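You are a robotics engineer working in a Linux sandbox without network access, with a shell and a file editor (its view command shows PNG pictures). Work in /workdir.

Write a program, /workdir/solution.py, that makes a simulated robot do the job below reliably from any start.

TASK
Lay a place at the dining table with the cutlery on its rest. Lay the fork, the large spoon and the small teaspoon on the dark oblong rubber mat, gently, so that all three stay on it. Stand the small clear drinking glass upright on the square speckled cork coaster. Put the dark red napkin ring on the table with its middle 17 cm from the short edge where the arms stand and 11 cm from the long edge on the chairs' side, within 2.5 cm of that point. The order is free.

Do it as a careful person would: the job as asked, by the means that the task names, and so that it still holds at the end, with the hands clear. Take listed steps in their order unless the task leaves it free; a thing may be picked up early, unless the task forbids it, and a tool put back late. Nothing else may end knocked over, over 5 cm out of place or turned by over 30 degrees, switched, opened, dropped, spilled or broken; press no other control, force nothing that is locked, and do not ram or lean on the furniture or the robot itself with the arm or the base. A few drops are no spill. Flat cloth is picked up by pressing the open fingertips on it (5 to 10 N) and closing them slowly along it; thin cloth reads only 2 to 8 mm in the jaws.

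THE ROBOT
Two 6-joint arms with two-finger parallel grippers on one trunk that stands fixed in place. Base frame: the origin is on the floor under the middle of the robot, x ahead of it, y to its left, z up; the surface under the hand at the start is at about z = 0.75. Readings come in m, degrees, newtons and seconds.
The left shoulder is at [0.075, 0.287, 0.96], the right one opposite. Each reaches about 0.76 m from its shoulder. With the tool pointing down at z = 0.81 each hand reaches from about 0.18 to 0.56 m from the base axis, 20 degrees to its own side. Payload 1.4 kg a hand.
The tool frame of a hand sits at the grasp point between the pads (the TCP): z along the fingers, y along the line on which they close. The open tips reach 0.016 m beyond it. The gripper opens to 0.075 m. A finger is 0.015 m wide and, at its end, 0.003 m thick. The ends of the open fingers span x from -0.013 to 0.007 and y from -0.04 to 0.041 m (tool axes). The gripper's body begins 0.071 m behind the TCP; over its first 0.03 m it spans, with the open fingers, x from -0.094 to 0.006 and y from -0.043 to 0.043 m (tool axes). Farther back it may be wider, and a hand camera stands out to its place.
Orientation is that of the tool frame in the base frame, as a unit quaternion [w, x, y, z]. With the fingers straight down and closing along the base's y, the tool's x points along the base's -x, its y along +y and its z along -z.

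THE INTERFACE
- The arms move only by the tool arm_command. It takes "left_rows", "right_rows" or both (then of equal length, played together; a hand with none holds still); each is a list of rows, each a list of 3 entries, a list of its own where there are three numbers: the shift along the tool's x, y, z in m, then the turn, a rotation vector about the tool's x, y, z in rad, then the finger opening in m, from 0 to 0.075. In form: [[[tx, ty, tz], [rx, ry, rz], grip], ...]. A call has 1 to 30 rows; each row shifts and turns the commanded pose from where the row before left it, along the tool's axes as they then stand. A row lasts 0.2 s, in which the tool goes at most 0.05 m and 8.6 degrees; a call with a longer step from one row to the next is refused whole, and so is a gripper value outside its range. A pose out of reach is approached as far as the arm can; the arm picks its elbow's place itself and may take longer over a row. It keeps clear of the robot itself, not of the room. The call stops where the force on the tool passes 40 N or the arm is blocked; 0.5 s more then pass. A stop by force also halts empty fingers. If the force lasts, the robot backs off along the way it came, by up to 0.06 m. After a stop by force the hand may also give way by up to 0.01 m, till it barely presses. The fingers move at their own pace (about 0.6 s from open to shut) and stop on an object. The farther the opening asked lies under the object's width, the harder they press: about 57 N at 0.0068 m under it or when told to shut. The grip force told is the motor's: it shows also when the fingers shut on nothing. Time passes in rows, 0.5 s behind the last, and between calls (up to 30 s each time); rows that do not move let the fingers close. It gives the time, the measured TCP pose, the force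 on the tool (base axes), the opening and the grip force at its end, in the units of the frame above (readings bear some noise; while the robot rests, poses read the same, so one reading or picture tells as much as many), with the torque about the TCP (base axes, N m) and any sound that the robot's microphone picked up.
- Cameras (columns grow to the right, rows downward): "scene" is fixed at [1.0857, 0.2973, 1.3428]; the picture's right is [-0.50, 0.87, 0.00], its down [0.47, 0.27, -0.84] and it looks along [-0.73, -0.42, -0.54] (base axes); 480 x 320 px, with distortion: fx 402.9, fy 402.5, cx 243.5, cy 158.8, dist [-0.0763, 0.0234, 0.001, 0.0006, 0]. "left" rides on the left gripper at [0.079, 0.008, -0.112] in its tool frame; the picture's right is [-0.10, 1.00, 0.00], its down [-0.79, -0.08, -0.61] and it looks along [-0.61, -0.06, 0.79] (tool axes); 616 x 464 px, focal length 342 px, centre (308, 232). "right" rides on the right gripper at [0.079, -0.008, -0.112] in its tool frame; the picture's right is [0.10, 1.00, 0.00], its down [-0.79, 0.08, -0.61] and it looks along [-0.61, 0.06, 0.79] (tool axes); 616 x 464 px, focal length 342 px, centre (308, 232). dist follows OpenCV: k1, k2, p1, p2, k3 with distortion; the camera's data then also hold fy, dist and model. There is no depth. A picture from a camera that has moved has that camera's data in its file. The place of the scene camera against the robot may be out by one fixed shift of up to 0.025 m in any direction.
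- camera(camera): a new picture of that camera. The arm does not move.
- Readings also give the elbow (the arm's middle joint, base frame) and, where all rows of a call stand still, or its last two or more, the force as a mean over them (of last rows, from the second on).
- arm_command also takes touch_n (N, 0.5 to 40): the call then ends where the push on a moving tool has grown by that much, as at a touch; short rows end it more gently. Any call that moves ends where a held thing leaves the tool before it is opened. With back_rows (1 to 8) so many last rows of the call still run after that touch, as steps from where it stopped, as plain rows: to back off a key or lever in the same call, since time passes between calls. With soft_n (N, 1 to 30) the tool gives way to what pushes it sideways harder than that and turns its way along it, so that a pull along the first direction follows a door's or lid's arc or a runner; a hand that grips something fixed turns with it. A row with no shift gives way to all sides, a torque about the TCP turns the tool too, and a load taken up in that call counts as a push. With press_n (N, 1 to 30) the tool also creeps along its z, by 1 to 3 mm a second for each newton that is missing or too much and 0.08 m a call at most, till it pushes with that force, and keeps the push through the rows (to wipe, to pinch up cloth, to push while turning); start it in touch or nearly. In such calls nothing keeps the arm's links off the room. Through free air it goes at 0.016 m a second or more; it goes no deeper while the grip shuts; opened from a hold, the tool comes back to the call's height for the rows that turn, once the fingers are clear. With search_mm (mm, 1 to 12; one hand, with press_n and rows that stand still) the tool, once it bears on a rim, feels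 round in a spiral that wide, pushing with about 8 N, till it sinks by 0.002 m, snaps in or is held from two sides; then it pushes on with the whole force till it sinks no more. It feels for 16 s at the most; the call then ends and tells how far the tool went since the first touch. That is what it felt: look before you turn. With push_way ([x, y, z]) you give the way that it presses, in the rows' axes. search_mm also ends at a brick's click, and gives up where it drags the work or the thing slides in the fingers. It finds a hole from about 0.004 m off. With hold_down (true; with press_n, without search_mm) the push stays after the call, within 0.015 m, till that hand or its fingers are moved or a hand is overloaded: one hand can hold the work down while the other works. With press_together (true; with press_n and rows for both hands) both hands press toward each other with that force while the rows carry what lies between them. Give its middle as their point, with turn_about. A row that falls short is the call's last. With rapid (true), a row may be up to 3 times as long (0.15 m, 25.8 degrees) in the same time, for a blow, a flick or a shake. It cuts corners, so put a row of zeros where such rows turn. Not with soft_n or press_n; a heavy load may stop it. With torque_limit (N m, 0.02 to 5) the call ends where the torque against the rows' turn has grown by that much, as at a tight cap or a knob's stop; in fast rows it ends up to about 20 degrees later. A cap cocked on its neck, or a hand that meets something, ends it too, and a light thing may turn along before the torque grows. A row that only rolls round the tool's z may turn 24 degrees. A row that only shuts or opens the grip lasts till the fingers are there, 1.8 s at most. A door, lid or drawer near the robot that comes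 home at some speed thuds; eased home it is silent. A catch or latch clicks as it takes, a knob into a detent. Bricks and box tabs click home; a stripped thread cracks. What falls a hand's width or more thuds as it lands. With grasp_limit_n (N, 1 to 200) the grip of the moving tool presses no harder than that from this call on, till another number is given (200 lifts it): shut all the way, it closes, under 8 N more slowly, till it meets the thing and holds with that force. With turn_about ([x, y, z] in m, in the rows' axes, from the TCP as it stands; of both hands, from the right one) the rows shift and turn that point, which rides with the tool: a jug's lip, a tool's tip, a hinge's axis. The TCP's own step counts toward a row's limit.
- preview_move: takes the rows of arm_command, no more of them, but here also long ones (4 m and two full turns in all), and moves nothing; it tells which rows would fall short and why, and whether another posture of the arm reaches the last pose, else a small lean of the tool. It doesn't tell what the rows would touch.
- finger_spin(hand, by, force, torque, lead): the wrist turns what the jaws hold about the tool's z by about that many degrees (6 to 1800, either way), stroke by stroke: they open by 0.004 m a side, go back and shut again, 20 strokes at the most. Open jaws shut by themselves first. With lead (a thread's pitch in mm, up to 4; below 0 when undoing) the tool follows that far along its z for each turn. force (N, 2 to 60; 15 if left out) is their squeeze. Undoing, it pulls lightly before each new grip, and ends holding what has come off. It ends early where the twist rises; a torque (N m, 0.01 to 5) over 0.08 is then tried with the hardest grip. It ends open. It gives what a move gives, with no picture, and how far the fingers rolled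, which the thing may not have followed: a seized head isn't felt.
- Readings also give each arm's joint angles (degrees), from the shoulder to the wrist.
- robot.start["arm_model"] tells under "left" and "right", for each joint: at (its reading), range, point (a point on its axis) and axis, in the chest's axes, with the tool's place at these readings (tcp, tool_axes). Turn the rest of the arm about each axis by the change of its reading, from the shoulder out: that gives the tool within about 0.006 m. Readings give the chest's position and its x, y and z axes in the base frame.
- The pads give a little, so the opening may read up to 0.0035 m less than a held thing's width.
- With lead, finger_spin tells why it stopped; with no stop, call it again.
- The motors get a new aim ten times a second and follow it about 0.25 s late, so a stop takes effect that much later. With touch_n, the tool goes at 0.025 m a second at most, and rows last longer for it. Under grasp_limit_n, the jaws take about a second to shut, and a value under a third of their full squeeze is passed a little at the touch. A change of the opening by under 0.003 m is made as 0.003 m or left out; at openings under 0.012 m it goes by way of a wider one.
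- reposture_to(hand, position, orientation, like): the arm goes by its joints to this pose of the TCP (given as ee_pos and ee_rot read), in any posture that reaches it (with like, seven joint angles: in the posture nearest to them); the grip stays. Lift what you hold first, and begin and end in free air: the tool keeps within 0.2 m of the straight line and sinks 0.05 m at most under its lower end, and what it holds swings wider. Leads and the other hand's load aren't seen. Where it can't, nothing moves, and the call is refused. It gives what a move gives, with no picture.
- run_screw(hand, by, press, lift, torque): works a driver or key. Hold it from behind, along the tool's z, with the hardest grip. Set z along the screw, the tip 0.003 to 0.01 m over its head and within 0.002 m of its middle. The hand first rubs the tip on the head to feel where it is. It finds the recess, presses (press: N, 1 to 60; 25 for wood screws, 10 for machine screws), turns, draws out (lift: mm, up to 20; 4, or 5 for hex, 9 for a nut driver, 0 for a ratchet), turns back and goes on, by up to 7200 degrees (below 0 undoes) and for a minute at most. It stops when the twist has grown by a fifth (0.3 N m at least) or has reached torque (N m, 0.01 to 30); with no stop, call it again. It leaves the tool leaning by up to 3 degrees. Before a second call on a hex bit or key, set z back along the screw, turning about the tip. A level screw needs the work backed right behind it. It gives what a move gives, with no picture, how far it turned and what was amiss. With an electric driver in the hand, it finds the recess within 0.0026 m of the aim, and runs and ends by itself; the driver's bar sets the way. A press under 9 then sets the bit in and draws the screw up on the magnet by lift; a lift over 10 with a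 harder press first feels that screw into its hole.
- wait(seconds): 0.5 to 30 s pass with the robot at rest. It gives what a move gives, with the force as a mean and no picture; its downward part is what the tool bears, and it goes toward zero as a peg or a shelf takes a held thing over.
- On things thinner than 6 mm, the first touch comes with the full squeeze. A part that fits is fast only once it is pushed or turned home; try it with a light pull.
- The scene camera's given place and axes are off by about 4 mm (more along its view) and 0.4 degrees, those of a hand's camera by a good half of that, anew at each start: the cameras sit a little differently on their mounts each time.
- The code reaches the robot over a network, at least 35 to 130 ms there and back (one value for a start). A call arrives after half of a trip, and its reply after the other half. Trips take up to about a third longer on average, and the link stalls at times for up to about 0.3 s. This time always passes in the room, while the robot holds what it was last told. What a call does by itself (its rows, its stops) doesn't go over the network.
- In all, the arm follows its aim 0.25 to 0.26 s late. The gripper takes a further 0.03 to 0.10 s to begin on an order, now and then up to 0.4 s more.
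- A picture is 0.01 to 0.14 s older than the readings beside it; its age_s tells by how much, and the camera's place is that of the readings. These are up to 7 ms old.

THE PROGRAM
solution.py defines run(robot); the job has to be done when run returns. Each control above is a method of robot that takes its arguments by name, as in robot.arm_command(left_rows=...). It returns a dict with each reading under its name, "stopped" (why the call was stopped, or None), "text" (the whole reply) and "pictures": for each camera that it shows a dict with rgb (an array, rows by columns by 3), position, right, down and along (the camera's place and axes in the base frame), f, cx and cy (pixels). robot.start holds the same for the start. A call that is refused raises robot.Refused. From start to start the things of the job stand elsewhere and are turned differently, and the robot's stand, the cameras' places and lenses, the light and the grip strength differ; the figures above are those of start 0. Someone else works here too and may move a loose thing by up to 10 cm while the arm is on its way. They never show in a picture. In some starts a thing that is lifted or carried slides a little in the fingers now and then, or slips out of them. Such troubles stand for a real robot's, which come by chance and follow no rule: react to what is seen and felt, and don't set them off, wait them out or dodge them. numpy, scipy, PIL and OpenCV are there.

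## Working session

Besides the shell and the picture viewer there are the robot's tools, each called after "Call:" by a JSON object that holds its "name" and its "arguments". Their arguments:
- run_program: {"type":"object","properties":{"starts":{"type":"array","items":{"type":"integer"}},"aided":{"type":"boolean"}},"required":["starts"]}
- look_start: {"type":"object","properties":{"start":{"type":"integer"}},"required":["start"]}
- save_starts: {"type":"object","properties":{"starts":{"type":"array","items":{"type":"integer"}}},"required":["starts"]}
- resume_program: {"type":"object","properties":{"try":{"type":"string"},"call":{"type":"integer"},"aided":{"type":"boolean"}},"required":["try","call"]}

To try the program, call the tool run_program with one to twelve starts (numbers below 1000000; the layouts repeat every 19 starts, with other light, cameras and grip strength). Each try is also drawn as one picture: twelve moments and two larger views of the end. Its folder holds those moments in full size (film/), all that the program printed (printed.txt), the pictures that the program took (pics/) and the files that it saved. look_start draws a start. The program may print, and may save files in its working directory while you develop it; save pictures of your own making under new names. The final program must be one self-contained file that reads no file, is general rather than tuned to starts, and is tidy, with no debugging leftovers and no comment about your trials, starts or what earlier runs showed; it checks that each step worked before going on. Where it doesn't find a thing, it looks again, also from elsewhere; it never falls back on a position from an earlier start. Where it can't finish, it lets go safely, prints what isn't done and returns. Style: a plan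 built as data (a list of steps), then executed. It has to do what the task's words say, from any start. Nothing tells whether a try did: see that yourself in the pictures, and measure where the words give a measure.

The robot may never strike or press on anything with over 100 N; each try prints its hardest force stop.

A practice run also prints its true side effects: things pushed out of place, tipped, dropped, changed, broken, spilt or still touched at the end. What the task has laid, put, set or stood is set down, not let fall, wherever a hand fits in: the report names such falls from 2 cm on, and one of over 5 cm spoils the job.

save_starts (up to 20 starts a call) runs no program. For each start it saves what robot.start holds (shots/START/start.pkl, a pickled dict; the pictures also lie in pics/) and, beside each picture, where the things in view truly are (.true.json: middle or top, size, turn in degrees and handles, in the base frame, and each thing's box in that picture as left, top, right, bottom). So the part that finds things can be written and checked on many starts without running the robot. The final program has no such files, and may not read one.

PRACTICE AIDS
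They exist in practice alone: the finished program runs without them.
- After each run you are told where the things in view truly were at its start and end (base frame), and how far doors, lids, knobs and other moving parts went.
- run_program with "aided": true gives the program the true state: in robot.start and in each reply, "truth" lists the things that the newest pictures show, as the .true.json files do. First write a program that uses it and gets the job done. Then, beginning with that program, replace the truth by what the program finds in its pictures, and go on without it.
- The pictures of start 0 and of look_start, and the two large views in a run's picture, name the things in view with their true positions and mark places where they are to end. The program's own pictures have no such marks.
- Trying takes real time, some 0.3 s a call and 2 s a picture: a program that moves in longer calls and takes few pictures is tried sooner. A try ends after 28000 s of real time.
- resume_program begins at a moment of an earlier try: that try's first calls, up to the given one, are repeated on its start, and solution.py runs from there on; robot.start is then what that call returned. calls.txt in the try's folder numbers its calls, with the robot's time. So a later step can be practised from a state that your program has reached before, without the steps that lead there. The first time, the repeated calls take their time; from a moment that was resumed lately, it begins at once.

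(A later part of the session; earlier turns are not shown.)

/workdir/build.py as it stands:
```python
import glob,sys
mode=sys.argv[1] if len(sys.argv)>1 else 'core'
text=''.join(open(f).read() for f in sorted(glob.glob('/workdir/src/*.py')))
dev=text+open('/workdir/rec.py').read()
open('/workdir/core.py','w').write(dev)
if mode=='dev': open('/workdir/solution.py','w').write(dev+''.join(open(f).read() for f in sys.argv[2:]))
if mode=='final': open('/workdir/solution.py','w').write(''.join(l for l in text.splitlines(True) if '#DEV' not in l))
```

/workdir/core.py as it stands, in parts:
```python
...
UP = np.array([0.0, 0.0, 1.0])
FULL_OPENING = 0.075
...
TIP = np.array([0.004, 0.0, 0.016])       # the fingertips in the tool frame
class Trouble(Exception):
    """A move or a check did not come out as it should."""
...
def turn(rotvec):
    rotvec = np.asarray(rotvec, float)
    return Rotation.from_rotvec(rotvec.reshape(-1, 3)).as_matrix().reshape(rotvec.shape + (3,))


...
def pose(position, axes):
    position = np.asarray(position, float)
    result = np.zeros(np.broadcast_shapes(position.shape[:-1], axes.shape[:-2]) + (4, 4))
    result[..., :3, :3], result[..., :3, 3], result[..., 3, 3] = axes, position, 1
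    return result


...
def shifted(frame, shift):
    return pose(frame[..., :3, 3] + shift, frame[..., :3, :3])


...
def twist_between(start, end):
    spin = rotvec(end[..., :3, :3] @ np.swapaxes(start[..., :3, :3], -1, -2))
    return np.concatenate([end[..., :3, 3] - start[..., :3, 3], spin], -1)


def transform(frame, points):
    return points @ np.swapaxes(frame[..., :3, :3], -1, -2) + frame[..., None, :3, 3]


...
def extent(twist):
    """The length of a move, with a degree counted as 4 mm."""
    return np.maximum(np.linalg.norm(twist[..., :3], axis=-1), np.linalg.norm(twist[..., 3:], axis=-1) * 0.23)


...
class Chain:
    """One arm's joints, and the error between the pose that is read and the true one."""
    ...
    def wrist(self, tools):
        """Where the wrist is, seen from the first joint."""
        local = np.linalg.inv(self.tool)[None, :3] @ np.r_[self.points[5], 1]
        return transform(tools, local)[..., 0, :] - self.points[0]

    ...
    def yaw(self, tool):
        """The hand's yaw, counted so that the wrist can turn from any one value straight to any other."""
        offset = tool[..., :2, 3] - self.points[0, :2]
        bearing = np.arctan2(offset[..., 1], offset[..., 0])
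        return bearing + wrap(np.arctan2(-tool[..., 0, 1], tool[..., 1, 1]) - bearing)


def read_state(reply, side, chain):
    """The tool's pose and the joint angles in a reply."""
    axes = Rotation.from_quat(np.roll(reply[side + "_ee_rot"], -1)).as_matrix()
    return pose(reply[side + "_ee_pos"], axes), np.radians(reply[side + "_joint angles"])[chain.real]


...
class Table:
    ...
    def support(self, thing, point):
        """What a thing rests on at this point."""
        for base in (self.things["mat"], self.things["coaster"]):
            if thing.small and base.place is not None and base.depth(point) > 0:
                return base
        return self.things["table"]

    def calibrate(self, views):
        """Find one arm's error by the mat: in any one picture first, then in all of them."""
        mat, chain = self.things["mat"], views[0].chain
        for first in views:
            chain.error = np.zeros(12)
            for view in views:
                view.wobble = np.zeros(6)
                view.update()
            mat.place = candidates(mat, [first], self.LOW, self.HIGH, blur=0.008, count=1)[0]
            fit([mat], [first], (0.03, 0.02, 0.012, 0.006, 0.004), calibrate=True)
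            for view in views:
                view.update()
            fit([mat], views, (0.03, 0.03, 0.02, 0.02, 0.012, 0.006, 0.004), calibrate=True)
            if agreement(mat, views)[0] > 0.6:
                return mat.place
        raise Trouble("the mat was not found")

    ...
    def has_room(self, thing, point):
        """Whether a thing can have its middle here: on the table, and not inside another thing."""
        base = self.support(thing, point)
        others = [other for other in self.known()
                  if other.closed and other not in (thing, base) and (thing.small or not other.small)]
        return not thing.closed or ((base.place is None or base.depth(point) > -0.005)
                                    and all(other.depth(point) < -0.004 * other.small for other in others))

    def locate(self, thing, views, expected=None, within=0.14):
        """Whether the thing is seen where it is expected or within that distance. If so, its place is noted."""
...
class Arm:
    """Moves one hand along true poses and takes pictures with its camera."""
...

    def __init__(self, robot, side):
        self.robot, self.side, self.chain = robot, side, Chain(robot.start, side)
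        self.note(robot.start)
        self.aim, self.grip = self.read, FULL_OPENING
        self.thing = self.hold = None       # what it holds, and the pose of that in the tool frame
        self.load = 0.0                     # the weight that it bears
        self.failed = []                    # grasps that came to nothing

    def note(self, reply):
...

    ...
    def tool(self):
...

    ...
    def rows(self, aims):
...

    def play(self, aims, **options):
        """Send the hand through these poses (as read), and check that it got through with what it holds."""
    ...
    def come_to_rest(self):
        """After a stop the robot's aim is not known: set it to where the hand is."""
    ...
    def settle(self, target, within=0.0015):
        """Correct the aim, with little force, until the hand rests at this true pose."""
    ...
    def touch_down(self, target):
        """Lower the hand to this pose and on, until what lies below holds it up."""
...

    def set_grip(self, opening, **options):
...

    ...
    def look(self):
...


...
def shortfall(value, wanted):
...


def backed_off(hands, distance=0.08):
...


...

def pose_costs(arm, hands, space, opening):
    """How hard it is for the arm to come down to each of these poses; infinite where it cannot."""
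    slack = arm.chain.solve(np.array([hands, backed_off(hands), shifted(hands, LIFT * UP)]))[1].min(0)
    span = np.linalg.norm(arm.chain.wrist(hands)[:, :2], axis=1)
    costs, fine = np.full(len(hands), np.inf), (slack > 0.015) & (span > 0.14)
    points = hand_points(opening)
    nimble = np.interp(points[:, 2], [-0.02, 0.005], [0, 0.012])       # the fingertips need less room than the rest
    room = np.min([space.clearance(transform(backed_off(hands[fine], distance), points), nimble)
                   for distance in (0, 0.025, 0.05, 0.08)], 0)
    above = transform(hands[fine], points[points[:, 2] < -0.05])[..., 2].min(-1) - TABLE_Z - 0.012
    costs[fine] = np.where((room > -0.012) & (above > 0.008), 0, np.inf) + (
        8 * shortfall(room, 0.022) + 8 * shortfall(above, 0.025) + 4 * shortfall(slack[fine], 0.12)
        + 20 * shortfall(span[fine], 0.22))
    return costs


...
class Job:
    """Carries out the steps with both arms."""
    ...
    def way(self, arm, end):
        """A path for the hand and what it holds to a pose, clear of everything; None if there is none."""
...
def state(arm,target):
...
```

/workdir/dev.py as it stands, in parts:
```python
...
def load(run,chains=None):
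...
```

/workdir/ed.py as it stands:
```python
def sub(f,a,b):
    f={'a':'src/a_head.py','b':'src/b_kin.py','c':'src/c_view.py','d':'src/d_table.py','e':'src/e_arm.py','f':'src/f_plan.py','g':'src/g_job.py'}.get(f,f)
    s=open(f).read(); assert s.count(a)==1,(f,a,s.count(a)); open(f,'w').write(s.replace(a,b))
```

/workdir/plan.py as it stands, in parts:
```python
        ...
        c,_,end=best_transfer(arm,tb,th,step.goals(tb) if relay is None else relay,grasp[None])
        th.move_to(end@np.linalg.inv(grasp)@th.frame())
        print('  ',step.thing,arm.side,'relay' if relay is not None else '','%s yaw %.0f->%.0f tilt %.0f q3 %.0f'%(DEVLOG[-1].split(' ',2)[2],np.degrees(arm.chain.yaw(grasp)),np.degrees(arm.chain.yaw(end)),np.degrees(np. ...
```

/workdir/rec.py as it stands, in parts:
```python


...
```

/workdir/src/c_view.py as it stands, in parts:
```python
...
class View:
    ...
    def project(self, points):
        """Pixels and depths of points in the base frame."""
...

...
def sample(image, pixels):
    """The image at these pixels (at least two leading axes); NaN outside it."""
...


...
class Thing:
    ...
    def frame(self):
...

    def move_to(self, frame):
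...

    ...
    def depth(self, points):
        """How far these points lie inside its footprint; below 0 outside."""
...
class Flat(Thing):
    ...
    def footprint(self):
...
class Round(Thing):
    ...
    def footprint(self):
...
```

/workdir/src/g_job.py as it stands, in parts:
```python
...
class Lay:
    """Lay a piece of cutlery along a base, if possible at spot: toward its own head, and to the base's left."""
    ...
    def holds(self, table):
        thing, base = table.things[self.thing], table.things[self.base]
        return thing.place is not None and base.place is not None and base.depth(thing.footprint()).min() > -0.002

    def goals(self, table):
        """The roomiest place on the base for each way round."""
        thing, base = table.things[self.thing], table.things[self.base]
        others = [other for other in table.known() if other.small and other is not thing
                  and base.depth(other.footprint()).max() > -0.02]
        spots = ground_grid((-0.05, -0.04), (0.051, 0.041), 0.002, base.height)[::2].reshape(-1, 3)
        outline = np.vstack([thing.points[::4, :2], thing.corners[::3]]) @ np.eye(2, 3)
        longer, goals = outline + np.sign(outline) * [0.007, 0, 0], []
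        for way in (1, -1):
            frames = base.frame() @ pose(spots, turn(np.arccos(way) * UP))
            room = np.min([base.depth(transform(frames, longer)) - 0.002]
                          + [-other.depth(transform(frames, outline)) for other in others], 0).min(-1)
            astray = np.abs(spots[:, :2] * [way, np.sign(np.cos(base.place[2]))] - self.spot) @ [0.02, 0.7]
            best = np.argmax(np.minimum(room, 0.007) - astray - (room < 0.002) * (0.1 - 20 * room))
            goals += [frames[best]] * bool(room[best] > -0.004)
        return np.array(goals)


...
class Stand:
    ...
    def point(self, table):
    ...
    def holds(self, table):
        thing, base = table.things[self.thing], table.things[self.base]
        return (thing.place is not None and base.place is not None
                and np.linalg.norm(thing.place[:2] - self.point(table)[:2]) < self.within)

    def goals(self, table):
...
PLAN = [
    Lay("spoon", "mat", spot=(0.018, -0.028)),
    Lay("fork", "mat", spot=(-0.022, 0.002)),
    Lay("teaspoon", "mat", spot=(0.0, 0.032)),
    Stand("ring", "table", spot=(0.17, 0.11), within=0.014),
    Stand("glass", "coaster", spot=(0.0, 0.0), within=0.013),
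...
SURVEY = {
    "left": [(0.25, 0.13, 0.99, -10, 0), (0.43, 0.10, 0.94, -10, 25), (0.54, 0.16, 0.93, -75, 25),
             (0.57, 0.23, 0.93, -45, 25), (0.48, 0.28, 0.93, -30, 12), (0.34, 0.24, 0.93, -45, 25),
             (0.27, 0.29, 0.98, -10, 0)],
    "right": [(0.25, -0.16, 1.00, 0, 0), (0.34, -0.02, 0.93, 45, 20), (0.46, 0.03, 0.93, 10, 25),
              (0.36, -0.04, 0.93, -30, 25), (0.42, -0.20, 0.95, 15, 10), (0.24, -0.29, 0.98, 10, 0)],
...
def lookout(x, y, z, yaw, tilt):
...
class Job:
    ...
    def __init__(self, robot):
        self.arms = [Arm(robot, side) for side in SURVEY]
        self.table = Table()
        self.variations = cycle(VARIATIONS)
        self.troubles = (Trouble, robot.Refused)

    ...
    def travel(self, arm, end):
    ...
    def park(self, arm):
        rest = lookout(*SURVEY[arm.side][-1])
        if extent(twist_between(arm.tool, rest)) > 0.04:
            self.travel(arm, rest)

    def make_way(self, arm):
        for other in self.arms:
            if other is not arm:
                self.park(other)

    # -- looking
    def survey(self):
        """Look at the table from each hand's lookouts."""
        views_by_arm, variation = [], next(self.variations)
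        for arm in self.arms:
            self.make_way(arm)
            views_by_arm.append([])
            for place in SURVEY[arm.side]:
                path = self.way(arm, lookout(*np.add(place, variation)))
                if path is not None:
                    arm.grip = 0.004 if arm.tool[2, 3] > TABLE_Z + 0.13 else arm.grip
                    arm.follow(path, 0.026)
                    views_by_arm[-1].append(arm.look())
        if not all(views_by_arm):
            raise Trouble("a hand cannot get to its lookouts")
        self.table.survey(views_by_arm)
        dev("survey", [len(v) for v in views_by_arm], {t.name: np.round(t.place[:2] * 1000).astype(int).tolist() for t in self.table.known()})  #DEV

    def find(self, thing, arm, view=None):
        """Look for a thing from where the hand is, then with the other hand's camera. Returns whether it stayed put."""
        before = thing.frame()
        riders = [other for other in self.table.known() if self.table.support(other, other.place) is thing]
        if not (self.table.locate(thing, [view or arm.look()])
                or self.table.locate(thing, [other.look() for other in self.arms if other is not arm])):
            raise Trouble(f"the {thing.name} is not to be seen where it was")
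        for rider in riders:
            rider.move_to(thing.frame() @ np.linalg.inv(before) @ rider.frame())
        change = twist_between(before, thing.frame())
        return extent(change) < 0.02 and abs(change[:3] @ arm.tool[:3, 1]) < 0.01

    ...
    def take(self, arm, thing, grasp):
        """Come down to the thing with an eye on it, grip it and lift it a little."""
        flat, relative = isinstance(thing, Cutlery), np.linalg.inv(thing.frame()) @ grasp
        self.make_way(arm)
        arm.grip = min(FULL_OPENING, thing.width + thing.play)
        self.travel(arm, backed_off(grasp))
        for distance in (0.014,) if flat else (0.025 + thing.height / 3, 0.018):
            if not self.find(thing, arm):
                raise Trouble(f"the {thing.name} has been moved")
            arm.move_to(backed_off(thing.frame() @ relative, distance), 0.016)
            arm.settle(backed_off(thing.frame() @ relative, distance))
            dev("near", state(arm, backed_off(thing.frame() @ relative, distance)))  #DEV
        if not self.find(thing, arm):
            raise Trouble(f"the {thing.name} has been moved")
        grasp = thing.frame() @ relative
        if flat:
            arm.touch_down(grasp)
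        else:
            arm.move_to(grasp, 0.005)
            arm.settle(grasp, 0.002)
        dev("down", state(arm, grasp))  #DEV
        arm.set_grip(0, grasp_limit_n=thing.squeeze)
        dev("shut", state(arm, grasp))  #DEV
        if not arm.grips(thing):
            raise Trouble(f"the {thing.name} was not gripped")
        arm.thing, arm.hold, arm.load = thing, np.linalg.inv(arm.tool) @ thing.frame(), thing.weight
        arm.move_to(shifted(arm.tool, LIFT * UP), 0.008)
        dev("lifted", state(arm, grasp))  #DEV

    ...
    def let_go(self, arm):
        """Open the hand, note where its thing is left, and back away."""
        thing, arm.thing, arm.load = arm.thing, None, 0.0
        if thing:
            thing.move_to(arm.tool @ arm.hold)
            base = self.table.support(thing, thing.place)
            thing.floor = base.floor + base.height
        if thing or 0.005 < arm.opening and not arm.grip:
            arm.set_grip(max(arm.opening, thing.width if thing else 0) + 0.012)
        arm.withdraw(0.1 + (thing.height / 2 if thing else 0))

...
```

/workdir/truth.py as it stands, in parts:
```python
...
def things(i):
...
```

```bash
cd /workdir && python3 - <<'E'
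from ed import sub
sub('c','(10.0, 0, 0, 0), ceiling=1.8','(12.0, 1.0, 0, -4.0), ceiling=2.3')
E
python3 build.py dev; cat > t34.py <<'E'
from dev import *
# lateral offset of the true finger gap against the model, from survey pictures
for run in sorted(glob.glob('runs/018*')+glob.glob('runs/019*')):
    if not os.path.exists(run+'/rec.pkl'): continue
    start,ch,views,n=load(run[5:]);o=[]
    for side in ('left','right'):
        vs=[v for v in views[1:13] if v.side==side and v.call>10];v=vs[-1]
        g=np.median([cv2.GaussianBlur(x.rgb[...,0].astype(np.float32),(0,0),.7) for x in vs],0).astype(np.float32)
        ys=np.arange(-.014,.0141,.0001);r=[]
        for z in (0.013,0.006,0.0):
            P=np.c_[np.full_like(ys,.008),ys,np.full_like(ys,z)];px=v.project(transform(v.tool,P))[0];p=sample(g,px[None])[0]
            th=(p.min()+np.median(np.r_[p[:20],p[-20:]]))/2;dark=np.where(p<th)[0];mid=np.where(p[dark[0]:dark[-1]]>th)[0]+dark[0]
            r.append((ys[mid].mean()*1000 if len(mid) else np.nan))
        o.append(np.round(r,1))
    print(run[-2:],o)
E
python3 t34.py; python3 - <<'E'
from dev import *
start,log=pickle.load(open('runs/019_start49/rec.pkl','rb'))
ch={s:Chain(start,s) for s in('left','right')}
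last=[r for n,k,r in log[:192] if not isinstance(r,str) and 'left_ee_pos' in r][-1];rd,j=read_state(last,'right',ch['right'])
k=log[197][1];a=rd
for row in k['right_rows']: a=a@pose(row[0],turn(row[1]))
print(log[197][0],a[:3,3]*1000,np.degrees(ch['right'].yaw(a)),np.degrees(np.arcsin(-a[2,0])),(ch['right'].wrist(a[None])+ch['right'].points[0])*1000,last['left_ee_pos'],last['left_elbow'])
E
```

```text
38 [array([-3. ,  3.2,  3.3]), array([-1.4,  0.4,  0.1])]
39 [array([-5.6, -0.2,  0. ]), array([ 0.4,  0.1, -0.2])]
41 [array([-5.9,  0.2,  0.5]), array([-2.7, -0. , -0.2])]
42 [array([nan, 1.5, 1.7]), array([-1. , -1.2, -1.5])]
43 [array([ 7.3, -1.1, -0.8]), array([ nan, -2.5, -2.7])]
44 [array([1.3, 1.5, 1.8]), array([ 3.4, -0.8, -1. ])]
40 [array([nan, 0.3, 0.6]), array([-5.9,  0.5,  0.2])]
46 [array([-0.1,  0.2,  0.5]), array([ 8.2, -1.5, -1.8])]
47 [array([-5.8, -1.1, -0.7]), array([1.2, 0.9, 0.5])]
48 [array([ nan,  0.1, -2.2]), array([ 0.5,  0.2, -0.1])]
49 [array([ 4.1, -0.3,  0. ]), array([ 0.1, -0.4, -0.7])]
53 [array([-2.2, -1.9, -1.6]), array([1.7, 1.4, 1. ])]
54 [array([nan, 0.1, 0.4]), array([ 9.2, -1.3, -1.5])]
55 [array([-1.5, -1.1, -0.8]), array([-1. , -1. , -1.3])]
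64 [array([ 0.1, -0.2,  0. ]), array([ nan, -2.6, -2.8])]
69 [array([-0. , -1.5, -1.3]), array([0.5, 0.3, 0. ])]
71 [array([nan, 1.9, 2.1]), array([1.2, 0.9, 0.6])]
preview_move [405.9 176.5 836.3] 12.098410181688978 41.942760499621144 [[352.8 162.6 963.1]] [0.273, 0.2917, 0.9813] [0.0649, 0.3001, 1.224]
```

```bash
cd /workdir && python3 - <<'E'
from ed import sub
sub('f','''    span = np.linalg.norm(arm.chain.wrist(hands)[:, :2], axis=1)
''','''    wrists = arm.chain.wrist(hands)[:, :2]
    span = np.linalg.norm(wrists, axis=1)
    apart = np.linalg.norm(wrists + arm.chain.points[0, :2] - arm.other.rest[:2, 3], axis=1)
''')
sub('f','''        + 20 * shortfall(span[fine], 0.22))''','''        + 20 * shortfall(span[fine], 0.22) + 40 * shortfall(apart[fine], 0.24))''')
sub('f','''def pose_costs(''','''def straddle(table, thing, grasp):
    """The grasp moved sideways, and the opening, with which the fingertips pass between a thing and its neighbours."""
    gaps = np.full(2, thing.play / 2)
    if isinstance(thing, Cutlery):
        beside = transform(grasp, TIP + np.outer([-1, 1], [0, thing.width / 2 + 0.006, 0]))
        for other in table.neighbours(thing, thing.place):
            gaps = np.clip(-other.depth(beside) / 2, 0.003, gaps)
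    return shifted(grasp, grasp[:3, 1] * (gaps[1] - gaps[0]) / 2), min(FULL_OPENING, thing.width + gaps.sum())


def pose_costs(''')
sub('d','''        base = self.support(thing, point)
        others = [other for other in self.known()
                  if other.closed and other not in (thing, base) and (thing.small or not other.small)]
        return not thing.closed or ((base.place is None or base.depth(point) > -0.005)
                                    and all(other.depth(point) < -0.004 * other.small for other in others))
''','''        base = self.support(thing, point)
        inside = any(other.depth(point) > -0.004 * other.small for other in self.neighbours(thing, point))
        return not thing.closed or not inside and (base.place is None or base.depth(point) > -0.005)
''')
sub('d','''    def calibrate(self, views):''','''    def neighbours(self, thing, point):
        """The things that can be in its way if it lies at this point."""
        return [other for other in self.known() if other.closed and (thing.small or not other.small)
                and other not in (thing, self.support(thing, point))]

    def put(self, thing, frame):
        """Note where a thing was left. The things stay listed in the order in which they were put down."""
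        thing.move_to(frame)
        base = self.support(thing, thing.place)
        thing.floor = base.floor + base.height
        self.things[thing.name] = self.things.pop(thing.name)

    def lies_on_another(self, thing):
        known = self.known()
        outline = thing.outline(thing.frame()[:3, 3] + UP)[0]
        return any(other.small and other.depth(outline).max() > 0.003 for other in known[:known.index(thing)])

    def calibrate(self, views):''')
sub('g','''        return thing.place is not None and base.place is not None and base.depth(thing.footprint()).min() > -0.002
''','''        return (thing.place is not None and base.place is not None
                and base.depth(thing.footprint()).min() > -0.002 and not table.lies_on_another(thing))
''')
sub('g','np.minimum(room, 0.007) - astray','np.minimum(room, 0.008) - astray')
sub('g','''    Lay("spoon", "mat", spot=(0.018, -0.028)),
    Lay("fork", "mat", spot=(-0.022, 0.002)),
    Lay("teaspoon", "mat", spot=(0.0, 0.032)),
''','''    Lay("fork", "mat", spot=(0.008, 0.032)),
    Lay("spoon", "mat", spot=(0.008, -0.026)),
    Lay("teaspoon", "mat", spot=(-0.02, 0.004)),
''')
sub('g','''        self.arms = [Arm(robot, side) for side in SURVEY]
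''','''        self.arms = [Arm(robot, side, lookout(*places[-1])) for side, places in SURVEY.items()]
        self.arms[0].other, self.arms[1].other = self.arms[::-1]
''')
sub('e','''    def __init__(self, robot, side):
        self.robot, self.side, self.chain = robot, side, Chain(robot.start, side)
''','''    def __init__(self, robot, side, rest):
        self.robot, self.side, self.chain = robot, side, Chain(robot.start, side)
        self.rest, self.other = rest, None  # the pose in which it waits, and the other arm
''')
sub('g','''        rest = lookout(*SURVEY[arm.side][-1])
        if extent(twist_between(arm.tool, rest)) > 0.04:
            self.travel(arm, rest)

    def make_way(self, arm):
        for other in self.arms:
            if other is not arm:
                self.park(other)
''','''        if extent(twist_between(arm.tool, arm.rest)) > 0.04:
            self.travel(arm, arm.rest)
''')
sub('g','''            self.make_way(arm)
            views_by_arm''','''            self.park(arm.other)
            views_by_arm''')
sub('g','''        if not (self.table.locate(thing, [view or arm.look()])
                or self.table.locate(thing, [other.look() for other in self.arms if other is not arm])):''','''        if not (self.table.locate(thing, [view or arm.look()]) or self.table.locate(thing, [arm.other.look()])):''')
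s=open('src/g_job.py').read();a=s.index('        flat, relative = ');b=s.index('        dev("down", state(arm, grasp))')
s=s[:a]+'''        self.park(arm.other)
        grasp, arm.grip = straddle(self.table, thing, grasp)
        flat, relative = isinstance(thing, Cutlery), np.linalg.inv(thing.frame()) @ grasp
        self.travel(arm, backed_off(grasp))
        for distance in (0.02, 0.014) if flat else (0.025 + thing.height / 3, 0.018, 0):
            if not self.find(thing, arm):
                raise Trouble(f"the {thing.name} has been moved")
            grasp = thing.frame() @ relative
            arm.move_to(backed_off(grasp, distance), 0.016 if distance > 0.015 else 0.005)
            arm.settle(backed_off(grasp, distance))
            dev("near", state(arm, backed_off(grasp, distance)))  #DEV
        if flat:
            arm.touch_down(grasp)
'''+s[b:]
open('src/g_job.py','w').write(s)
sub('g','''np.linalg.inv(arm.tool) @ thing.frame(), thing.weight
''','''np.linalg.inv(arm.tool) @ thing.frame(), thing.weight
        arm.hold[1, 3] = 0      # the jaws have centred it
''')
sub('g','''            thing.move_to(arm.tool @ arm.hold)
            base = self.table.support(thing, thing.place)
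            thing.floor = base.floor + base.height
''','''            self.table.put(thing, arm.tool @ arm.hold)
''')
E
python3 build.py dev; sed -i 's/th.move_to(end@np.linalg.inv(grasp)@th.frame())/tb.put(th,end@np.linalg.inv(grasp)@th.frame())/' plan.py; (OMP_NUM_THREADS=1 python3 plan.py runs/019_start{49,48} > /tmp/p1.txt 2>&1 &) ; OMP_NUM_THREADS=1 python3 plan.py runs/019_start{64,69} > /tmp/p2.txt 2>&1; sleep 3; cat /tmp/p1.txt /tmp/p2.txt; sed -n '85,92p;106,114p' runs/019_start46/calls.txt
```

```text
019_start49 tab(-7 6 -1)0.85 mat(-7 -5 -1)1.00 coa(4 0 -1)0.83 for(-1 1 -1)0.97 spo(-2 1 -0)0.98 tea(2 1 -1)0.91 rin(3 -2 0)0.79 gla(1 -3 0)0.92
   fork right  ['2.0', '0.1'] yaw -1->-1 tilt 8 q3 101 [-2. 32.] 0.5s
   spoon right  ['15.2', '0.0'] yaw -0->-1 tilt 0 q3 103 [-10. -26.] 0.7s
   teaspoon right  ['0.5', '0.4'] yaw 3->-1 tilt 8 q3 58 [2. 4.] 1.0s
   glass right  ['1.5', '1.3'] yaw 40->90 tilt 42 q3 60 [ -5. 187.] 1.6s
   ring left  ['4.7', 'inf'] yaw -90->-60 tilt 35 q3 75 [  -5. -176.] 0.9s
   end []
019_start48 tab(-0 1 1)0.87 mat(-17 -0 1)1.00 coa(-1 -1 1)0.93 for(1 1 1)0.98 spo(2 1 1)0.97 tea(-1 0 0)0.96 rin(-1 -1 -0)0.85 gla(-0 2 0)0.95
   fork left  ['0.4', '0.4'] yaw 1->1 tilt 16 q3 65 [-2. 32.] 0.5s
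   spoon right  ['2.9', '0.0'] yaw 1->1 tilt 0 q3 97 [-10. -26.] 0.6s
   teaspoon left  ['0.6', 'inf'] yaw 5->1 tilt 16 q3 87 [26.  4.] 0.8s
   ring left  ['0.6', '3.9'] yaw -80->-80 tilt 28 q3 121 [  -1. -177.] 1.0s
   glass left  ['0.8', '6.3'] yaw -30->-70 tilt 28 q3 55 [-128.  160.] 0.6s
   end []
019_start64 tab(-1 2 0)0.85 mat(-14 -1 1)0.99 coa(-0 0 1)0.89 for(1 0 0)0.98 spo(2 -0 1)0.97 tea(0 1 1)0.89 rin(0 0 0)0.78 gla(0 1 -0)0.91
   fork right  ['10.5', '0.0'] yaw 0->1 tilt 0 q3 97 [-2. 32.] 0.5s
   spoon right  ['inf', '0.0'] yaw 1->1 tilt 0 q3 107 [-10. -26.] 0.7s
   teaspoon left  ['3.7', '3.7'] yaw 10->1 tilt 32 q3 96 [2. 4.] 1.0s
   ring right  ['inf', '1.4'] yaw 20->20 tilt 28 q3 62 [  -2. -177.] 1.2s
   glass left  ['0.0', '1.2'] yaw -120->-120 tilt 0 q3 75 [-94. 189.] 1.1s
   end []
019_start69 tab(-9 7 -1)0.85 mat(-0 -9 -1)1.00 coa(5 3 -1)0.91 for(-2 1 -1)0.98 spo(-3 1 -1)0.95 tea(2 -1 -1)0.93 rin(4 -3 -0)0.84 gla(4 -5 -0)0.95
   fork right  ['2.5', '0.0'] yaw -1->-1 tilt 0 q3 105 [-1. 32.] 0.5s
   spoon right  ['22.7', '0.0'] yaw -1->-1 tilt 0 q3 117 [-11. -26.] 0.6s
   teaspoon left  ['0.5', '1.0'] yaw -0->-1 tilt 16 q3 90 [2. 4.] 0.9s
   ring right  ['4.0', '1.1'] yaw 20->60 tilt 35 q3 53 [  -7. -176.] 1.0s
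   glass left  ['0.5', '1.7'] yaw -30->-100 tilt 21 q3 59 [-117.  165.] 0.8s
   end []
85 108.3 s arm_command
86 110.0 s arm_command
87 110.4 s preview_move
88 112.4 s arm_command
89 113.9 s wait
90 114.7 s reposture_to
91 115.8 s arm_command
92 117.8 s arm_command
106 135.8 s arm_command
107 137.6 s arm_command
108 138.0 s preview_move
109 139.8 s arm_command
110 141.3 s wait
111 142.1 s reposture_to
112 143.2 s arm_command
113 145.2 s arm_command
114 146.2 s wait
```

```bash
cd /workdir && cat > x_drop.py <<'E'


# test build: lets each thing drop once on its way, to exercise the recovery
_travel = Job.travel
DROPS = {'fork': 1, 'spoon': 1, 'teaspoon': 1, 'ring': 1, 'glass': 1}
RNG = []
def travel(self, arm, end):
    if not RNG: RNG.append(np.random.default_rng(int(abs(sum(arm.robot.start['left_ee_pos']) + sum(arm.robot.start['right_joint angles'])) * 1e4)))
    path = self.way(arm, end) if arm.thing and DROPS[arm.thing.name] else None
    if path is None: return _travel(self, arm, end)
    DROPS[arm.thing.name] -= 1
    aims = arm.aims(path, 0.018)
    k = int(RNG[0].integers(0, max(1, len(aims) - 2)))
    if k > 20: arm.play(aims[:k - 10]); aims, k = aims[k - 10:], 10
    aims = aims[:k + 3]; rows = arm.rows(aims)
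    for row in rows[arm.side + '_rows'][k:]: row[2] = min(0.075, arm.thing.width + 0.008)
    reply = arm.robot.arm_command(**rows); arm.note(reply); arm.aim = aims[-1]
    if reply['stopped']: arm.come_to_rest()
    dev('DROPPED', arm.thing.name, k, np.round(arm.tool[:3, 3] * 1000), reply['stopped'])
    arm.set_grip(0)
    raise Trouble('dropped but still between the fingers')
Job.travel = travel
E
python3 build.py dev x_drop.py; cat > res.py <<'E'
import sys,glob,re,os
for r in sorted(glob.glob('runs/%s_*'%sys.argv[1])):
    print('##',r)
    if os.path.exists(r+'/dev.txt'):
        for l in open(r+'/dev.txt'):
            if re.match(r'(!!|DROPPED|preview)',l): print('  ',l.rstrip()[:150])
E
```

```text
(no output)
```

Call:
{"name": "run_program", "arguments": {"starts": [46,70,56,48,49,64]}}

```text
start 46: the program ran to its end; ended at 789 s after 673 calls; force stops 0; side effects: none; picture: runs/020_start46/film.png
truly, at the start (base frame, m): table fork middle [0.35, -0.12, 0.752], turned -180.0 degrees; drip mat middle [0.37, -0.02, 0.756], turned 90.0 degrees; table spoon middle [0.35, -0.18, 0.753], turned -180.0 degrees; teaspoon middle [0.4, 0.08, 0.752], turned -180.0 degrees; napkin ring middle [0.45, 0.177, 0.765], turned -136.0 degrees; left table setting top [0.52, -0.13, 0.75], turned 90.0 degrees; juice glass middle [0.541, 0.15, 0.793], turned 40.0 degrees; coaster middle [0.242, 0.132, 0.753], turned 170.0 degrees; vitamin tablet middle [0.29, 0.28, 0.757], turned 0.0 degrees; vitamin tablet middle [0.27, 0.28, 0.757], turned 0.0 degrees; vitamin dish middle [0.27, 0.28, 0.757], turned 0.0 degrees; vitamin tablet middle [0.25, 0.28, 0.757], turned 0.0 degrees; mon lid middle [0.34, 0.377, 0.772], turned to -0.0 degrees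 (shut 0.0, open 110.0); tue lid middle [0.37, 0.377, 0.772], turned to -0.0 degrees (shut 0.0, open 110.0); wed lid middle [0.4, 0.377, 0.772], turned to -0.0 degrees (shut 0.0, open 110.0); salt shaker middle [0.55, 0.25, 0.792], turned 0.0 degrees
truly, at the end (base frame, m): table fork middle [0.365, -0.023, 0.764], turned -180.0 degrees; drip mat middle [0.37, -0.02, 0.756], turned 90.0 degrees; table spoon middle [0.366, -0.094, 0.763], turned -122.0 degrees; teaspoon middle [0.394, 0.008, 0.764], turned -178.0 degrees; napkin ring middle [0.367, -0.2, 0.765], turned -165.0 degrees; left table setting top [0.52, -0.13, 0.75], turned 90.0 degrees; juice glass middle [0.253, 0.128, 0.799], turned -90.0 degrees; coaster middle [0.242, 0.132, 0.753], turned 170.0 degrees; vitamin tablet middle [0.27, 0.28, 0.757], turned 0.0 degrees; vitamin tablet middle [0.25, 0.28, 0.757], turned 0.0 degrees; vitamin tablet middle [0.29, 0.28, 0.757], turned 0.0 degrees; vitamin dish middle [0.27, 0.28, 0.757], turned 0.0 degrees; mon lid middle [0.34, 0.377, 0.772], turned to -0.0 degrees (shut 0.0, open 110.0); tue lid middle [0.37, 0.377, 0.772], turned to -0.0 degrees (shut 0.0, open 110.0); wed lid middle [0.4, 0.377, 0.772], turned to -0.0 degrees (shut 0.0, open 110.0); thu lid middle [0.43, 0.377, 0.772], turned to -0.0 degrees (shut 0.0, open 110.0)
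truly, parts that move: mon lid turns from 0 (shut) to 110 (open) degrees: -0 at the start, -0 to -0 on the way, -0 at the end; tue lid turns from 0 (shut) to 110 (open) degrees: -0 at the start, -0 to -0 on the way, -0 at the end; wed lid turns from 0 (shut) to 110 (open) degrees: -0 at the start, -0 to -0 on the way, -0 at the end; thu lid turns from 0 (shut) to 110 (open) degrees: -0 at the start, -0 to -0 on the way, -0 at the end; fri lid turns from 0 (shut) to 110 (open) degrees: -0 at the start, -0 to -0 on the way, -0 at the end; sat lid turns from 0 (shut) to 110 (open) degrees: -0 at the start, -0 to -0 on the way, -0 at the end; sun lid turns from 0 (shut) to 110 (open) degrees: -0 at the start, -0 to -0 on the way, -0 at the end
Trying again: the fork slipped out of the fingers.
Trying again: the spoon has been moved.
Trying again: the spoon slipped out of the fingers.
Trying again: the teaspoon slipped out of the fingers.
Trying again: the ring slipped out of the fingers.
Looking round again: the ring is not to be seen where it was.
Trying again: dropped but still between the fingers.
Not done: the spoon on the mat.

start 70: the program ran to its end; ended at 744 s after 572 calls; force stops 0; side effects: none; picture: runs/020_start70/film.png
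truly, at the start (base frame, m): table fork middle [0.4, -0.07, 0.752], turned -180.0 degrees; drip mat middle [0.42, 0.03, 0.756], turned 90.0 degrees; table spoon middle [0.4, -0.13, 0.753], turned -180.0 degrees; teaspoon middle [0.489, 0.135, 0.752], turned 9.0 degrees; napkin ring middle [0.476, 0.223, 0.765], turned 168.0 degrees; left table setting top [0.57, -0.08, 0.75], turned 90.0 degrees; juice glass middle [0.701, 0.141, 0.793], turned -76.0 degrees; coaster middle [0.329, 0.221, 0.753], turned -72.0 degrees; vitamin tablet middle [0.32, 0.33, 0.757], turned 0.0 degrees; vitamin tablet middle [0.34, 0.33, 0.757], turned 0.0 degrees; vitamin tablet middle [0.3, 0.33, 0.757], turned 0.0 degrees; vitamin dish middle [0.32, 0.33, 0.757], turned 0.0 degrees; mon lid middle [0.39, 0.427, 0.772], turned to -0.0 degrees (shut 0.0, open 110.0); tue lid middle [0.42, 0.427, 0.772], turned to -0.0 degrees (shut 0.0, open 110.0); wed lid middle [0.45, 0.427, 0.772], turned to -0.0 degrees (shut 0.0, open 110.0); thu lid middle [0.48, 0.427, 0.772], turned to -0.0 degrees (shut 0.0, open 110.0)
truly, at the end (base frame, m): table fork middle [0.411, 0.027, 0.764], turned 179.0 degrees; drip mat middle [0.42, 0.03, 0.756], turned 90.0 degrees; table spoon middle [0.444, 0.063, 0.765], turned 179.0 degrees; teaspoon middle [0.403, 0.001, 0.764], turned 1.0 degrees; napkin ring middle [0.421, -0.15, 0.765], turned 167.0 degrees; left table setting top [0.57, -0.08, 0.75], turned 90.0 degrees; juice glass middle [0.328, 0.22, 0.799], turned -6.0 degrees; coaster middle [0.329, 0.221, 0.753], turned -72.0 degrees; vitamin tablet middle [0.3, 0.33, 0.757], turned 0.0 degrees; vitamin tablet middle [0.32, 0.33, 0.757], turned 0.0 degrees; vitamin dish middle [0.32, 0.33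, 0.757], turned 0.0 degrees; vitamin tablet middle [0.34, 0.33, 0.757], turned 0.0 degrees; mon lid middle [0.39, 0.427, 0.772], turned to -0.0 degrees (shut 0.0, open 110.0); tue lid middle [0.42, 0.427, 0.772], turned to -0.0 degrees (shut 0.0, open 110.0); wed lid middle [0.45, 0.427, 0.772], turned to -0.0 degrees (shut 0.0, open 110.0); thu lid middle [0.48, 0.427, 0.772], turned to -0.0 degrees (shut 0.0, open 110.0)
truly, parts that move: mon lid turns from 0 (shut) to 110 (open) degrees: -0 at the start, -0 to -0 on the way, -0 at the end; tue lid turns from 0 (shut) to 110 (open) degrees: -0 at the start, -0 to -0 on the way, -0 at the end; wed lid turns from 0 (shut) to 110 (open) degrees: -0 at the start, -0 to -0 on the way, -0 at the end; thu lid turns from 0 (shut) to 110 (open) degrees: -0 at the start, -0 to -0 on the way, -0 at the end; fri lid turns from 0 (shut) to 110 (open) degrees: -0 at the start, -0 to -0 on the way, -0 at the end; sat lid turns from 0 (shut) to 110 (open) degrees: -0 at the start, -0 to -0 on the way, -0 at the end; sun lid turns from 0 (shut) to 110 (open) degrees: -0 at the start, -0 to -0 on the way, -0 at the end
Trying again: the fork slipped out of the fingers.
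Trying again: the spoon slipped out of the fingers.
Trying again: the teaspoon slipped out of the fingers.
Looking round again: the teaspoon is not to be seen where it was.
Trying again: the ring slipped out of the fingers.
Trying again: the glass slipped out of the fingers.
Looking round again: the glass is not to be seen where it was.
Trying again: the teaspoon was not gripped.

start 56: the program ran to its end; ended at 788 s after 663 calls; force stops 0; side effects: glass tipped; picture: runs/020_start56/film.png
truly, at the start (base frame, m): table fork middle [0.4, -0.12, 0.752], turned -180.0 degrees; drip mat middle [0.42, -0.02, 0.756], turned 90.0 degrees; table spoon middle [0.4, -0.18, 0.753], turned 180.0 degrees; teaspoon middle [0.45, 0.08, 0.752], turned 180.0 degrees; napkin ring middle [0.4, 0.285, 0.765], turned 8.0 degrees; left table setting top [0.57, -0.13, 0.75], turned 90.0 degrees; juice glass middle [0.578, 0.13, 0.793], turned -161.0 degrees; coaster middle [0.314, 0.169, 0.753], turned 116.0 degrees; vitamin tablet middle [0.3, 0.28, 0.757], turned 0.0 degrees; vitamin tablet middle [0.32, 0.28, 0.757], turned 0.0 degrees; vitamin dish middle [0.32, 0.28, 0.757], turned 0.0 degrees; vitamin tablet middle [0.34, 0.28, 0.757], turned 0.0 degrees; mon lid middle [0.39, 0.376, 0.772], turned to -0.0 degrees (shut 0.0, open 110.0); tue lid middle [0.42, 0.376, 0.772], turned to -0.0 degrees (shut 0.0, open 110.0); wed lid middle [0.45, 0.376, 0.772], turned to -0.0 degrees (shut 0.0, open 110.0); thu lid middle [0.48, 0.376, 0.772], turned to -0.0 degrees (shut 0.0, open 110.0)
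truly, at the end (base frame, m): table fork middle [0.411, 0.013, 0.764], turned 179.0 degrees; drip mat middle [0.42, -0.02, 0.756], turned 90.0 degrees; table spoon middle [0.415, -0.045, 0.765], turned -180.0 degrees; teaspoon middle [0.438, -0.014, 0.764], turned -180.0 degrees; napkin ring middle [0.423, -0.199, 0.765], turned -53.0 degrees; left table setting top [0.57, -0.13, 0.75], turned 90.0 degrees; juice glass middle [0.595, 0.104, 0.777], turned -80.0 degrees; coaster middle [0.314, 0.169, 0.753], turned 116.0 degrees; vitamin tablet middle [0.3, 0.28, 0.757], turned 0.0 degrees; vitamin tablet middle [0.32, 0.28, 0.757], turned 0.0 degrees; vitamin dish middle [0.32, 0.28, 0.757], turned 0.0 degrees; vitamin tablet middle [0.34, 0.28, 0.757], turned 0.0 degrees; mon lid middle [0.39, 0.376, 0.772], turned to -0.0 degrees (shut 0.0, open 110.0); tue lid middle [0.42, 0.376, 0.772], turned to -0.0 degrees (shut 0.0, open 110.0); wed lid middle [0.45, 0.376, 0.772], turned to -0.0 degrees (shut 0.0, open 110.0); thu lid middle [0.48, 0.376, 0.772], turned to -0.0 degrees (shut 0.0, open 110.0)
truly, parts that move: mon lid turns from 0 (shut) to 110 (open) degrees: -0 at the start, -0 to -0 on the way, -0 at the end; tue lid turns from 0 (shut) to 110 (open) degrees: -0 at the start, -0 to -0 on the way, -0 at the end; wed lid turns from 0 (shut) to 110 (open) degrees: -0 at the start, -0 to -0 on the way, -0 at the end; thu lid turns from 0 (shut) to 110 (open) degrees: -0 at the start, -0 to -0 on the way, -0 at the end; fri lid turns from 0 (shut) to 110 (open) degrees: -0 at the start, -0 to -0 on the way, -0 at the end; sat lid turns from 0 (shut) to 110 (open) degrees: -0 at the start, -0 to -0 on the way, -0 at the end; sun lid turns from 0 (shut) to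 110 (open) degrees: -0 at the start, -0 to -0 on the way, -0 at the end
Trying again: the fork slipped out of the fingers.
Looking round again: the fork is not to be seen where it was.
Trying again: the spoon slipped out of the fingers.
Trying again: the teaspoon slipped out of the fingers.
Trying again: the glass slipped out of the fingers.
Looking round again: the glass is not to be seen where it was.
Trying again: the ring slipped out of the fingers.
Looking round again: the ring is not to be seen where it was.
Not done: the glass at its place on the coaster.

start 48: the program ran to its end; ended at 861 s after 671 calls; force stops 0; side effects: none; picture: runs/020_start48/film.png
truly, at the start (base frame, m): table fork middle [0.4, -0.07, 0.752], turned -180.0 degrees; drip mat middle [0.42, 0.03, 0.756], turned 90.0 degrees; table spoon middle [0.4, -0.13, 0.753], turned 180.0 degrees; teaspoon middle [0.529, 0.226, 0.752], turned -175.0 degrees; napkin ring middle [0.414, 0.192, 0.765], turned 8.0 degrees; left table setting top [0.57, -0.08, 0.75], turned 90.0 degrees; juice glass middle [0.607, 0.102, 0.793], turned -21.0 degrees; coaster middle [0.293, 0.191, 0.753], turned -45.0 degrees; vitamin tablet middle [0.34, 0.33, 0.757], turned 0.0 degrees; vitamin tablet middle [0.32, 0.33, 0.757], turned 0.0 degrees; vitamin dish middle [0.32, 0.33, 0.757], turned 0.0 degrees; vitamin tablet middle [0.3, 0.33, 0.757], turned 0.0 degrees; mon lid middle [0.39, 0.426, 0.772], turned to -0.0 degrees (shut 0.0, open 110.0); tue lid middle [0.42, 0.426, 0.772], turned to -0.0 degrees (shut 0.0, open 110.0); salt shaker middle [0.6, 0.3, 0.792], turned 0.0 degrees; wed lid middle [0.45, 0.426, 0.772], turned to -0.0 degrees (shut 0.0, open 110.0)
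truly, at the end (base frame, m): table fork middle [0.401, -0.033, 0.757], turned -180.0 degrees; drip mat middle [0.42, 0.03, 0.756], turned 90.0 degrees; table spoon middle [0.418, 0.006, 0.765], turned -180.0 degrees; teaspoon middle [0.439, 0.029, 0.764], turned -179.0 degrees; napkin ring middle [0.419, -0.151, 0.765], turned 20.0 degrees; left table setting top [0.57, -0.08, 0.75], turned 90.0 degrees; juice glass middle [0.288, 0.191, 0.799], turned -20.0 degrees; coaster middle [0.293, 0.191, 0.753], turned -45.0 degrees; vitamin tablet middle [0.3, 0.33, 0.757], turned 0.0 degrees; vitamin tablet middle [0.32, 0.33, 0.757], turned 0.0 degrees; vitamin dish middle [0.32, 0.33, 0.757], turned 0.0 degrees; vitamin tablet middle [0.34, 0.33, 0.757], turned 0.0 degrees; mon lid middle [0.39, 0.426, 0.772], turned to -0.0 degrees (shut 0.0, open 110.0); tue lid middle [0.42, 0.426, 0.772], turned to -0.0 degrees (shut 0.0, open 110.0); wed lid middle [0.45, 0.426, 0.772], turned to -0.0 degrees (shut 0.0, open 110.0); thu lid middle [0.48, 0.426, 0.772], turned to -0.0 degrees (shut 0.0, open 110.0)
truly, parts that move: mon lid turns from 0 (shut) to 110 (open) degrees: -0 at the start, -0 to -0 on the way, -0 at the end; tue lid turns from 0 (shut) to 110 (open) degrees: -0 at the start, -0 to -0 on the way, -0 at the end; wed lid turns from 0 (shut) to 110 (open) degrees: -0 at the start, -0 to -0 on the way, -0 at the end; thu lid turns from 0 (shut) to 110 (open) degrees: -0 at the start, -0 to -0 on the way, -0 at the end; fri lid turns from 0 (shut) to 110 (open) degrees: -0 at the start, -0 to -0 on the way, -0 at the end; sat lid turns from 0 (shut) to 110 (open) degrees: -0 at the start, -0 to -0 on the way, -0 at the end; sun lid turns from 0 (shut) to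 110 (open) degrees: -0 at the start, -0 to -0 on the way, -0 at the end
Trying again: the fork slipped out of the fingers.
Looking round again: the fork is not to be seen where it was.
Trying again: the spoon slipped out of the fingers.
Trying again: the teaspoon slipped out of the fingers.
Trying again: the ring slipped out of the fingers.
Looking round again: the ring is not to be seen where it was.
Trying again: the glass slipped out of the fingers.
Not done: the spoon on the mat.

start 49: the program ran to its end; ended at 895 s after 655 calls; force stops 0; side effects: glass tipped; table fork was let fall 3 cm into its place; picture: runs/020_start49/film.png
truly, at the start (base frame, m): table fork middle [0.4, -0.12, 0.752], turned -180.0 degrees; drip mat middle [0.42, -0.02, 0.756], turned 90.0 degrees; table spoon middle [0.4, -0.18, 0.753], turned 180.0 degrees; teaspoon middle [0.37, 0.072, 0.752], turned 4.0 degrees; napkin ring middle [0.526, 0.164, 0.765], turned -145.0 degrees; left table setting top [0.57, -0.13, 0.75], turned 90.0 degrees; juice glass middle [0.607, -0.011, 0.793], turned -50.0 degrees; coaster middle [0.411, 0.167, 0.753], turned 162.0 degrees; vitamin tablet middle [0.34, 0.28, 0.757], turned 0.0 degrees; vitamin tablet middle [0.32, 0.28, 0.757], turned 0.0 degrees; vitamin dish middle [0.32, 0.28, 0.757], turned 0.0 degrees; mon lid middle [0.39, 0.376, 0.772], turned to -0.0 degrees (shut 0.0, open 110.0); tue lid middle [0.42, 0.376, 0.772], turned to -0.0 degrees (shut 0.0, open 110.0); wed lid middle [0.45, 0.376, 0.772], turned to -0.0 degrees (shut 0.0, open 110.0); salt shaker middle [0.6, 0.25, 0.792], turned 0.0 degrees; thu lid middle [0.48, 0.376, 0.772], turned to -0.0 degrees (shut 0.0, open 110.0)
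truly, at the end (base frame, m): table fork middle [0.403, -0.087, 0.752], turned -176.0 degrees; drip mat middle [0.42, -0.02, 0.756], turned 90.0 degrees; table spoon middle [0.408, -0.088, 0.758], turned -176.0 degrees; teaspoon middle [0.4, -0.018, 0.764], turned 0.0 degrees; napkin ring middle [0.42, -0.2, 0.765], turned -149.0 degrees; left table setting top [0.57, -0.13, 0.75], turned 90.0 degrees; juice glass middle [0.659, 0.192, 0.777], turned -128.0 degrees; coaster middle [0.4, 0.164, 0.753], turned 156.0 degrees; vitamin tablet middle [0.3, 0.28, 0.757], turned 0.0 degrees; vitamin tablet middle [0.32, 0.28, 0.757], turned 0.0 degrees; vitamin dish middle [0.32, 0.28, 0.757], turned 0.0 degrees; vitamin tablet middle [0.34, 0.28, 0.757], turned 0.0 degrees; mon lid middle [0.39, 0.376, 0.772], turned to -0.0 degrees (shut 0.0, open 110.0); tue lid middle [0.42, 0.376, 0.772], turned to -0.0 degrees (shut 0.0, open 110.0); wed lid middle [0.45, 0.376, 0.772], turned to -0.0 degrees (shut 0.0, open 110.0); thu lid middle [0.48, 0.376, 0.772], turned to -0.0 degrees (shut 0.0, open 110.0)
truly, parts that move: mon lid turns from 0 (shut) to 110 (open) degrees: -0 at the start, -0 to -0 on the way, -0 at the end; tue lid turns from 0 (shut) to 110 (open) degrees: -0 at the start, -0 to -0 on the way, -0 at the end; wed lid turns from 0 (shut) to 110 (open) degrees: -0 at the start, -0 to -0 on the way, -0 at the end; thu lid turns from 0 (shut) to 110 (open) degrees: -0 at the start, -0 to -0 on the way, -0 at the end; fri lid turns from 0 (shut) to 110 (open) degrees: -0 at the start, -0 to -0 on the way, -0 at the end; sat lid turns from 0 (shut) to 110 (open) degrees: -0 at the start, -0 to -0 on the way, -0 at the end; sun lid turns from 0 (shut) to 110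 (open) degrees: -0 at the start, -0 to -0 on the way, -0 at the end
Trying again: the fork slipped out of the fingers.
Looking round again: the fork is not to be seen where it was.
Trying again: the spoon slipped out of the fingers.
Looking round again: the spoon is not to be seen where it was.
Trying again: the teaspoon slipped out of the fingers.
Trying again: the glass slipped out of the fingers.
Trying again: the glass is not to be seen where it was.
Looking round again: the glass is not to be seen where it was.
Trying again: the ring slipped out of the fingers.
Trying again: the ring has been moved.
Trying again: something is in the way of the right hand.
Not done: the fork on the mat.
Not done: the spoon on the mat.
Not done: the glass at its place on the coaster.

start 64: the program ran to its end; ended at 847 s after 713 calls; force stops 0; side effects: sugar spoon on the floor; sugar spoon was dropped, not set down; picture: runs/020_start64/film.png
truly, at the start (base frame, m): table fork middle [0.4, -0.17, 0.752], turned -180.0 degrees; drip mat middle [0.42, -0.07, 0.756], turned 90.0 degrees; table spoon middle [0.4, -0.23, 0.753], turned 180.0 degrees; teaspoon middle [0.475, 0.046, 0.752], turned 9.0 degrees; napkin ring middle [0.414, 0.127, 0.765], turned -106.0 degrees; left table setting top [0.57, -0.18, 0.75], turned 90.0 degrees; juice glass middle [0.498, 0.122, 0.793], turned 77.0 degrees; coaster middle [0.326, 0.119, 0.753], turned 5.0 degrees; vitamin tablet middle [0.32, 0.23, 0.757], turned 0.0 degrees; vitamin tablet middle [0.3, 0.23, 0.757], turned 0.0 degrees; vitamin tablet middle [0.34, 0.23, 0.757], turned 0.0 degrees; vitamin dish middle [0.32, 0.23, 0.757], turned 0.0 degrees; mon lid middle [0.39, 0.326, 0.772], turned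 to -0.0 degrees (shut 0.0, open 110.0); tue lid middle [0.42, 0.326, 0.772], turned to -0.0 degrees (shut 0.0, open 110.0); wed lid middle [0.45, 0.326, 0.772], turned to -0.0 degrees (shut 0.0, open 110.0); thu lid middle [0.48, 0.326, 0.772], turned to -0.0 degrees (shut 0.0, open 110.0)
truly, at the end (base frame, m): table fork middle [0.42, -0.041, 0.764], turned 179.0 degrees; drip mat middle [0.42, -0.07, 0.756], turned 90.0 degrees; table spoon middle [0.411, -0.099, 0.765], turned -180.0 degrees; napkin ring middle [0.412, -0.252, 0.765], turned -94.0 degrees; left table setting top [0.57, -0.18, 0.75], turned 90.0 degrees; juice glass middle [0.326, 0.121, 0.799], turned 72.0 degrees; coaster middle [0.326, 0.118, 0.753], turned 5.0 degrees; vitamin tablet middle [0.3, 0.23, 0.757], turned 0.0 degrees; vitamin tablet middle [0.32, 0.23, 0.757], turned 0.0 degrees; vitamin dish middle [0.32, 0.23, 0.757], turned 0.0 degrees; mon lid middle [0.39, 0.326, 0.772], turned to -0.0 degrees (shut 0.0, open 110.0); vitamin tablet middle [0.34, 0.23, 0.757], turned 0.0 degrees; tue lid middle [0.42, 0.326, 0.772], turned to -0.0 degrees (shut 0.0, open 110.0); wed lid middle [0.45, 0.326, 0.772], turned to -0.0 degrees (shut 0.0, open 110.0); thu lid middle [0.48, 0.326, 0.772], turned to -0.0 degrees (shut 0.0, open 110.0); vitamin organizer middle [0.48, 0.33, 0.76], turned 0.0 degrees
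truly, parts that move: mon lid turns from 0 (shut) to 110 (open) degrees: -0 at the start, -0 to -0 on the way, -0 at the end; tue lid turns from 0 (shut) to 110 (open) degrees: -0 at the start, -0 to -0 on the way, -0 at the end; wed lid turns from 0 (shut) to 110 (open) degrees: -0 at the start, -0 to -0 on the way, -0 at the end; thu lid turns from 0 (shut) to 110 (open) degrees: -0 at the start, -0 to -0 on the way, -0 at the end; fri lid turns from 0 (shut) to 110 (open) degrees: -0 at the start, -0 to -0 on the way, -0 at the end; sat lid turns from 0 (shut) to 110 (open) degrees: -0 at the start, -0 to -0 on the way, -0 at the end; sun lid turns from 0 (shut) to 110 (open) degrees: -0 at the start, -0 to -0 on the way, -0 at the end
Trying again: the fork slipped out of the fingers.
Looking round again: the fork is not to be seen where it was.
Trying again: the spoon slipped out of the fingers.
Trying again: the ring slipped out of the fingers.
Trying again: the glass slipped out of the fingers.
Trying again: the teaspoon slipped out of the fingers.
Trying again: the teaspoon was not gripped.
Trying again: the teaspoon is not to be seen where it was.
Looking round again: the teaspoon is not to be seen where it was.
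Not done: the teaspoon on the mat.
```

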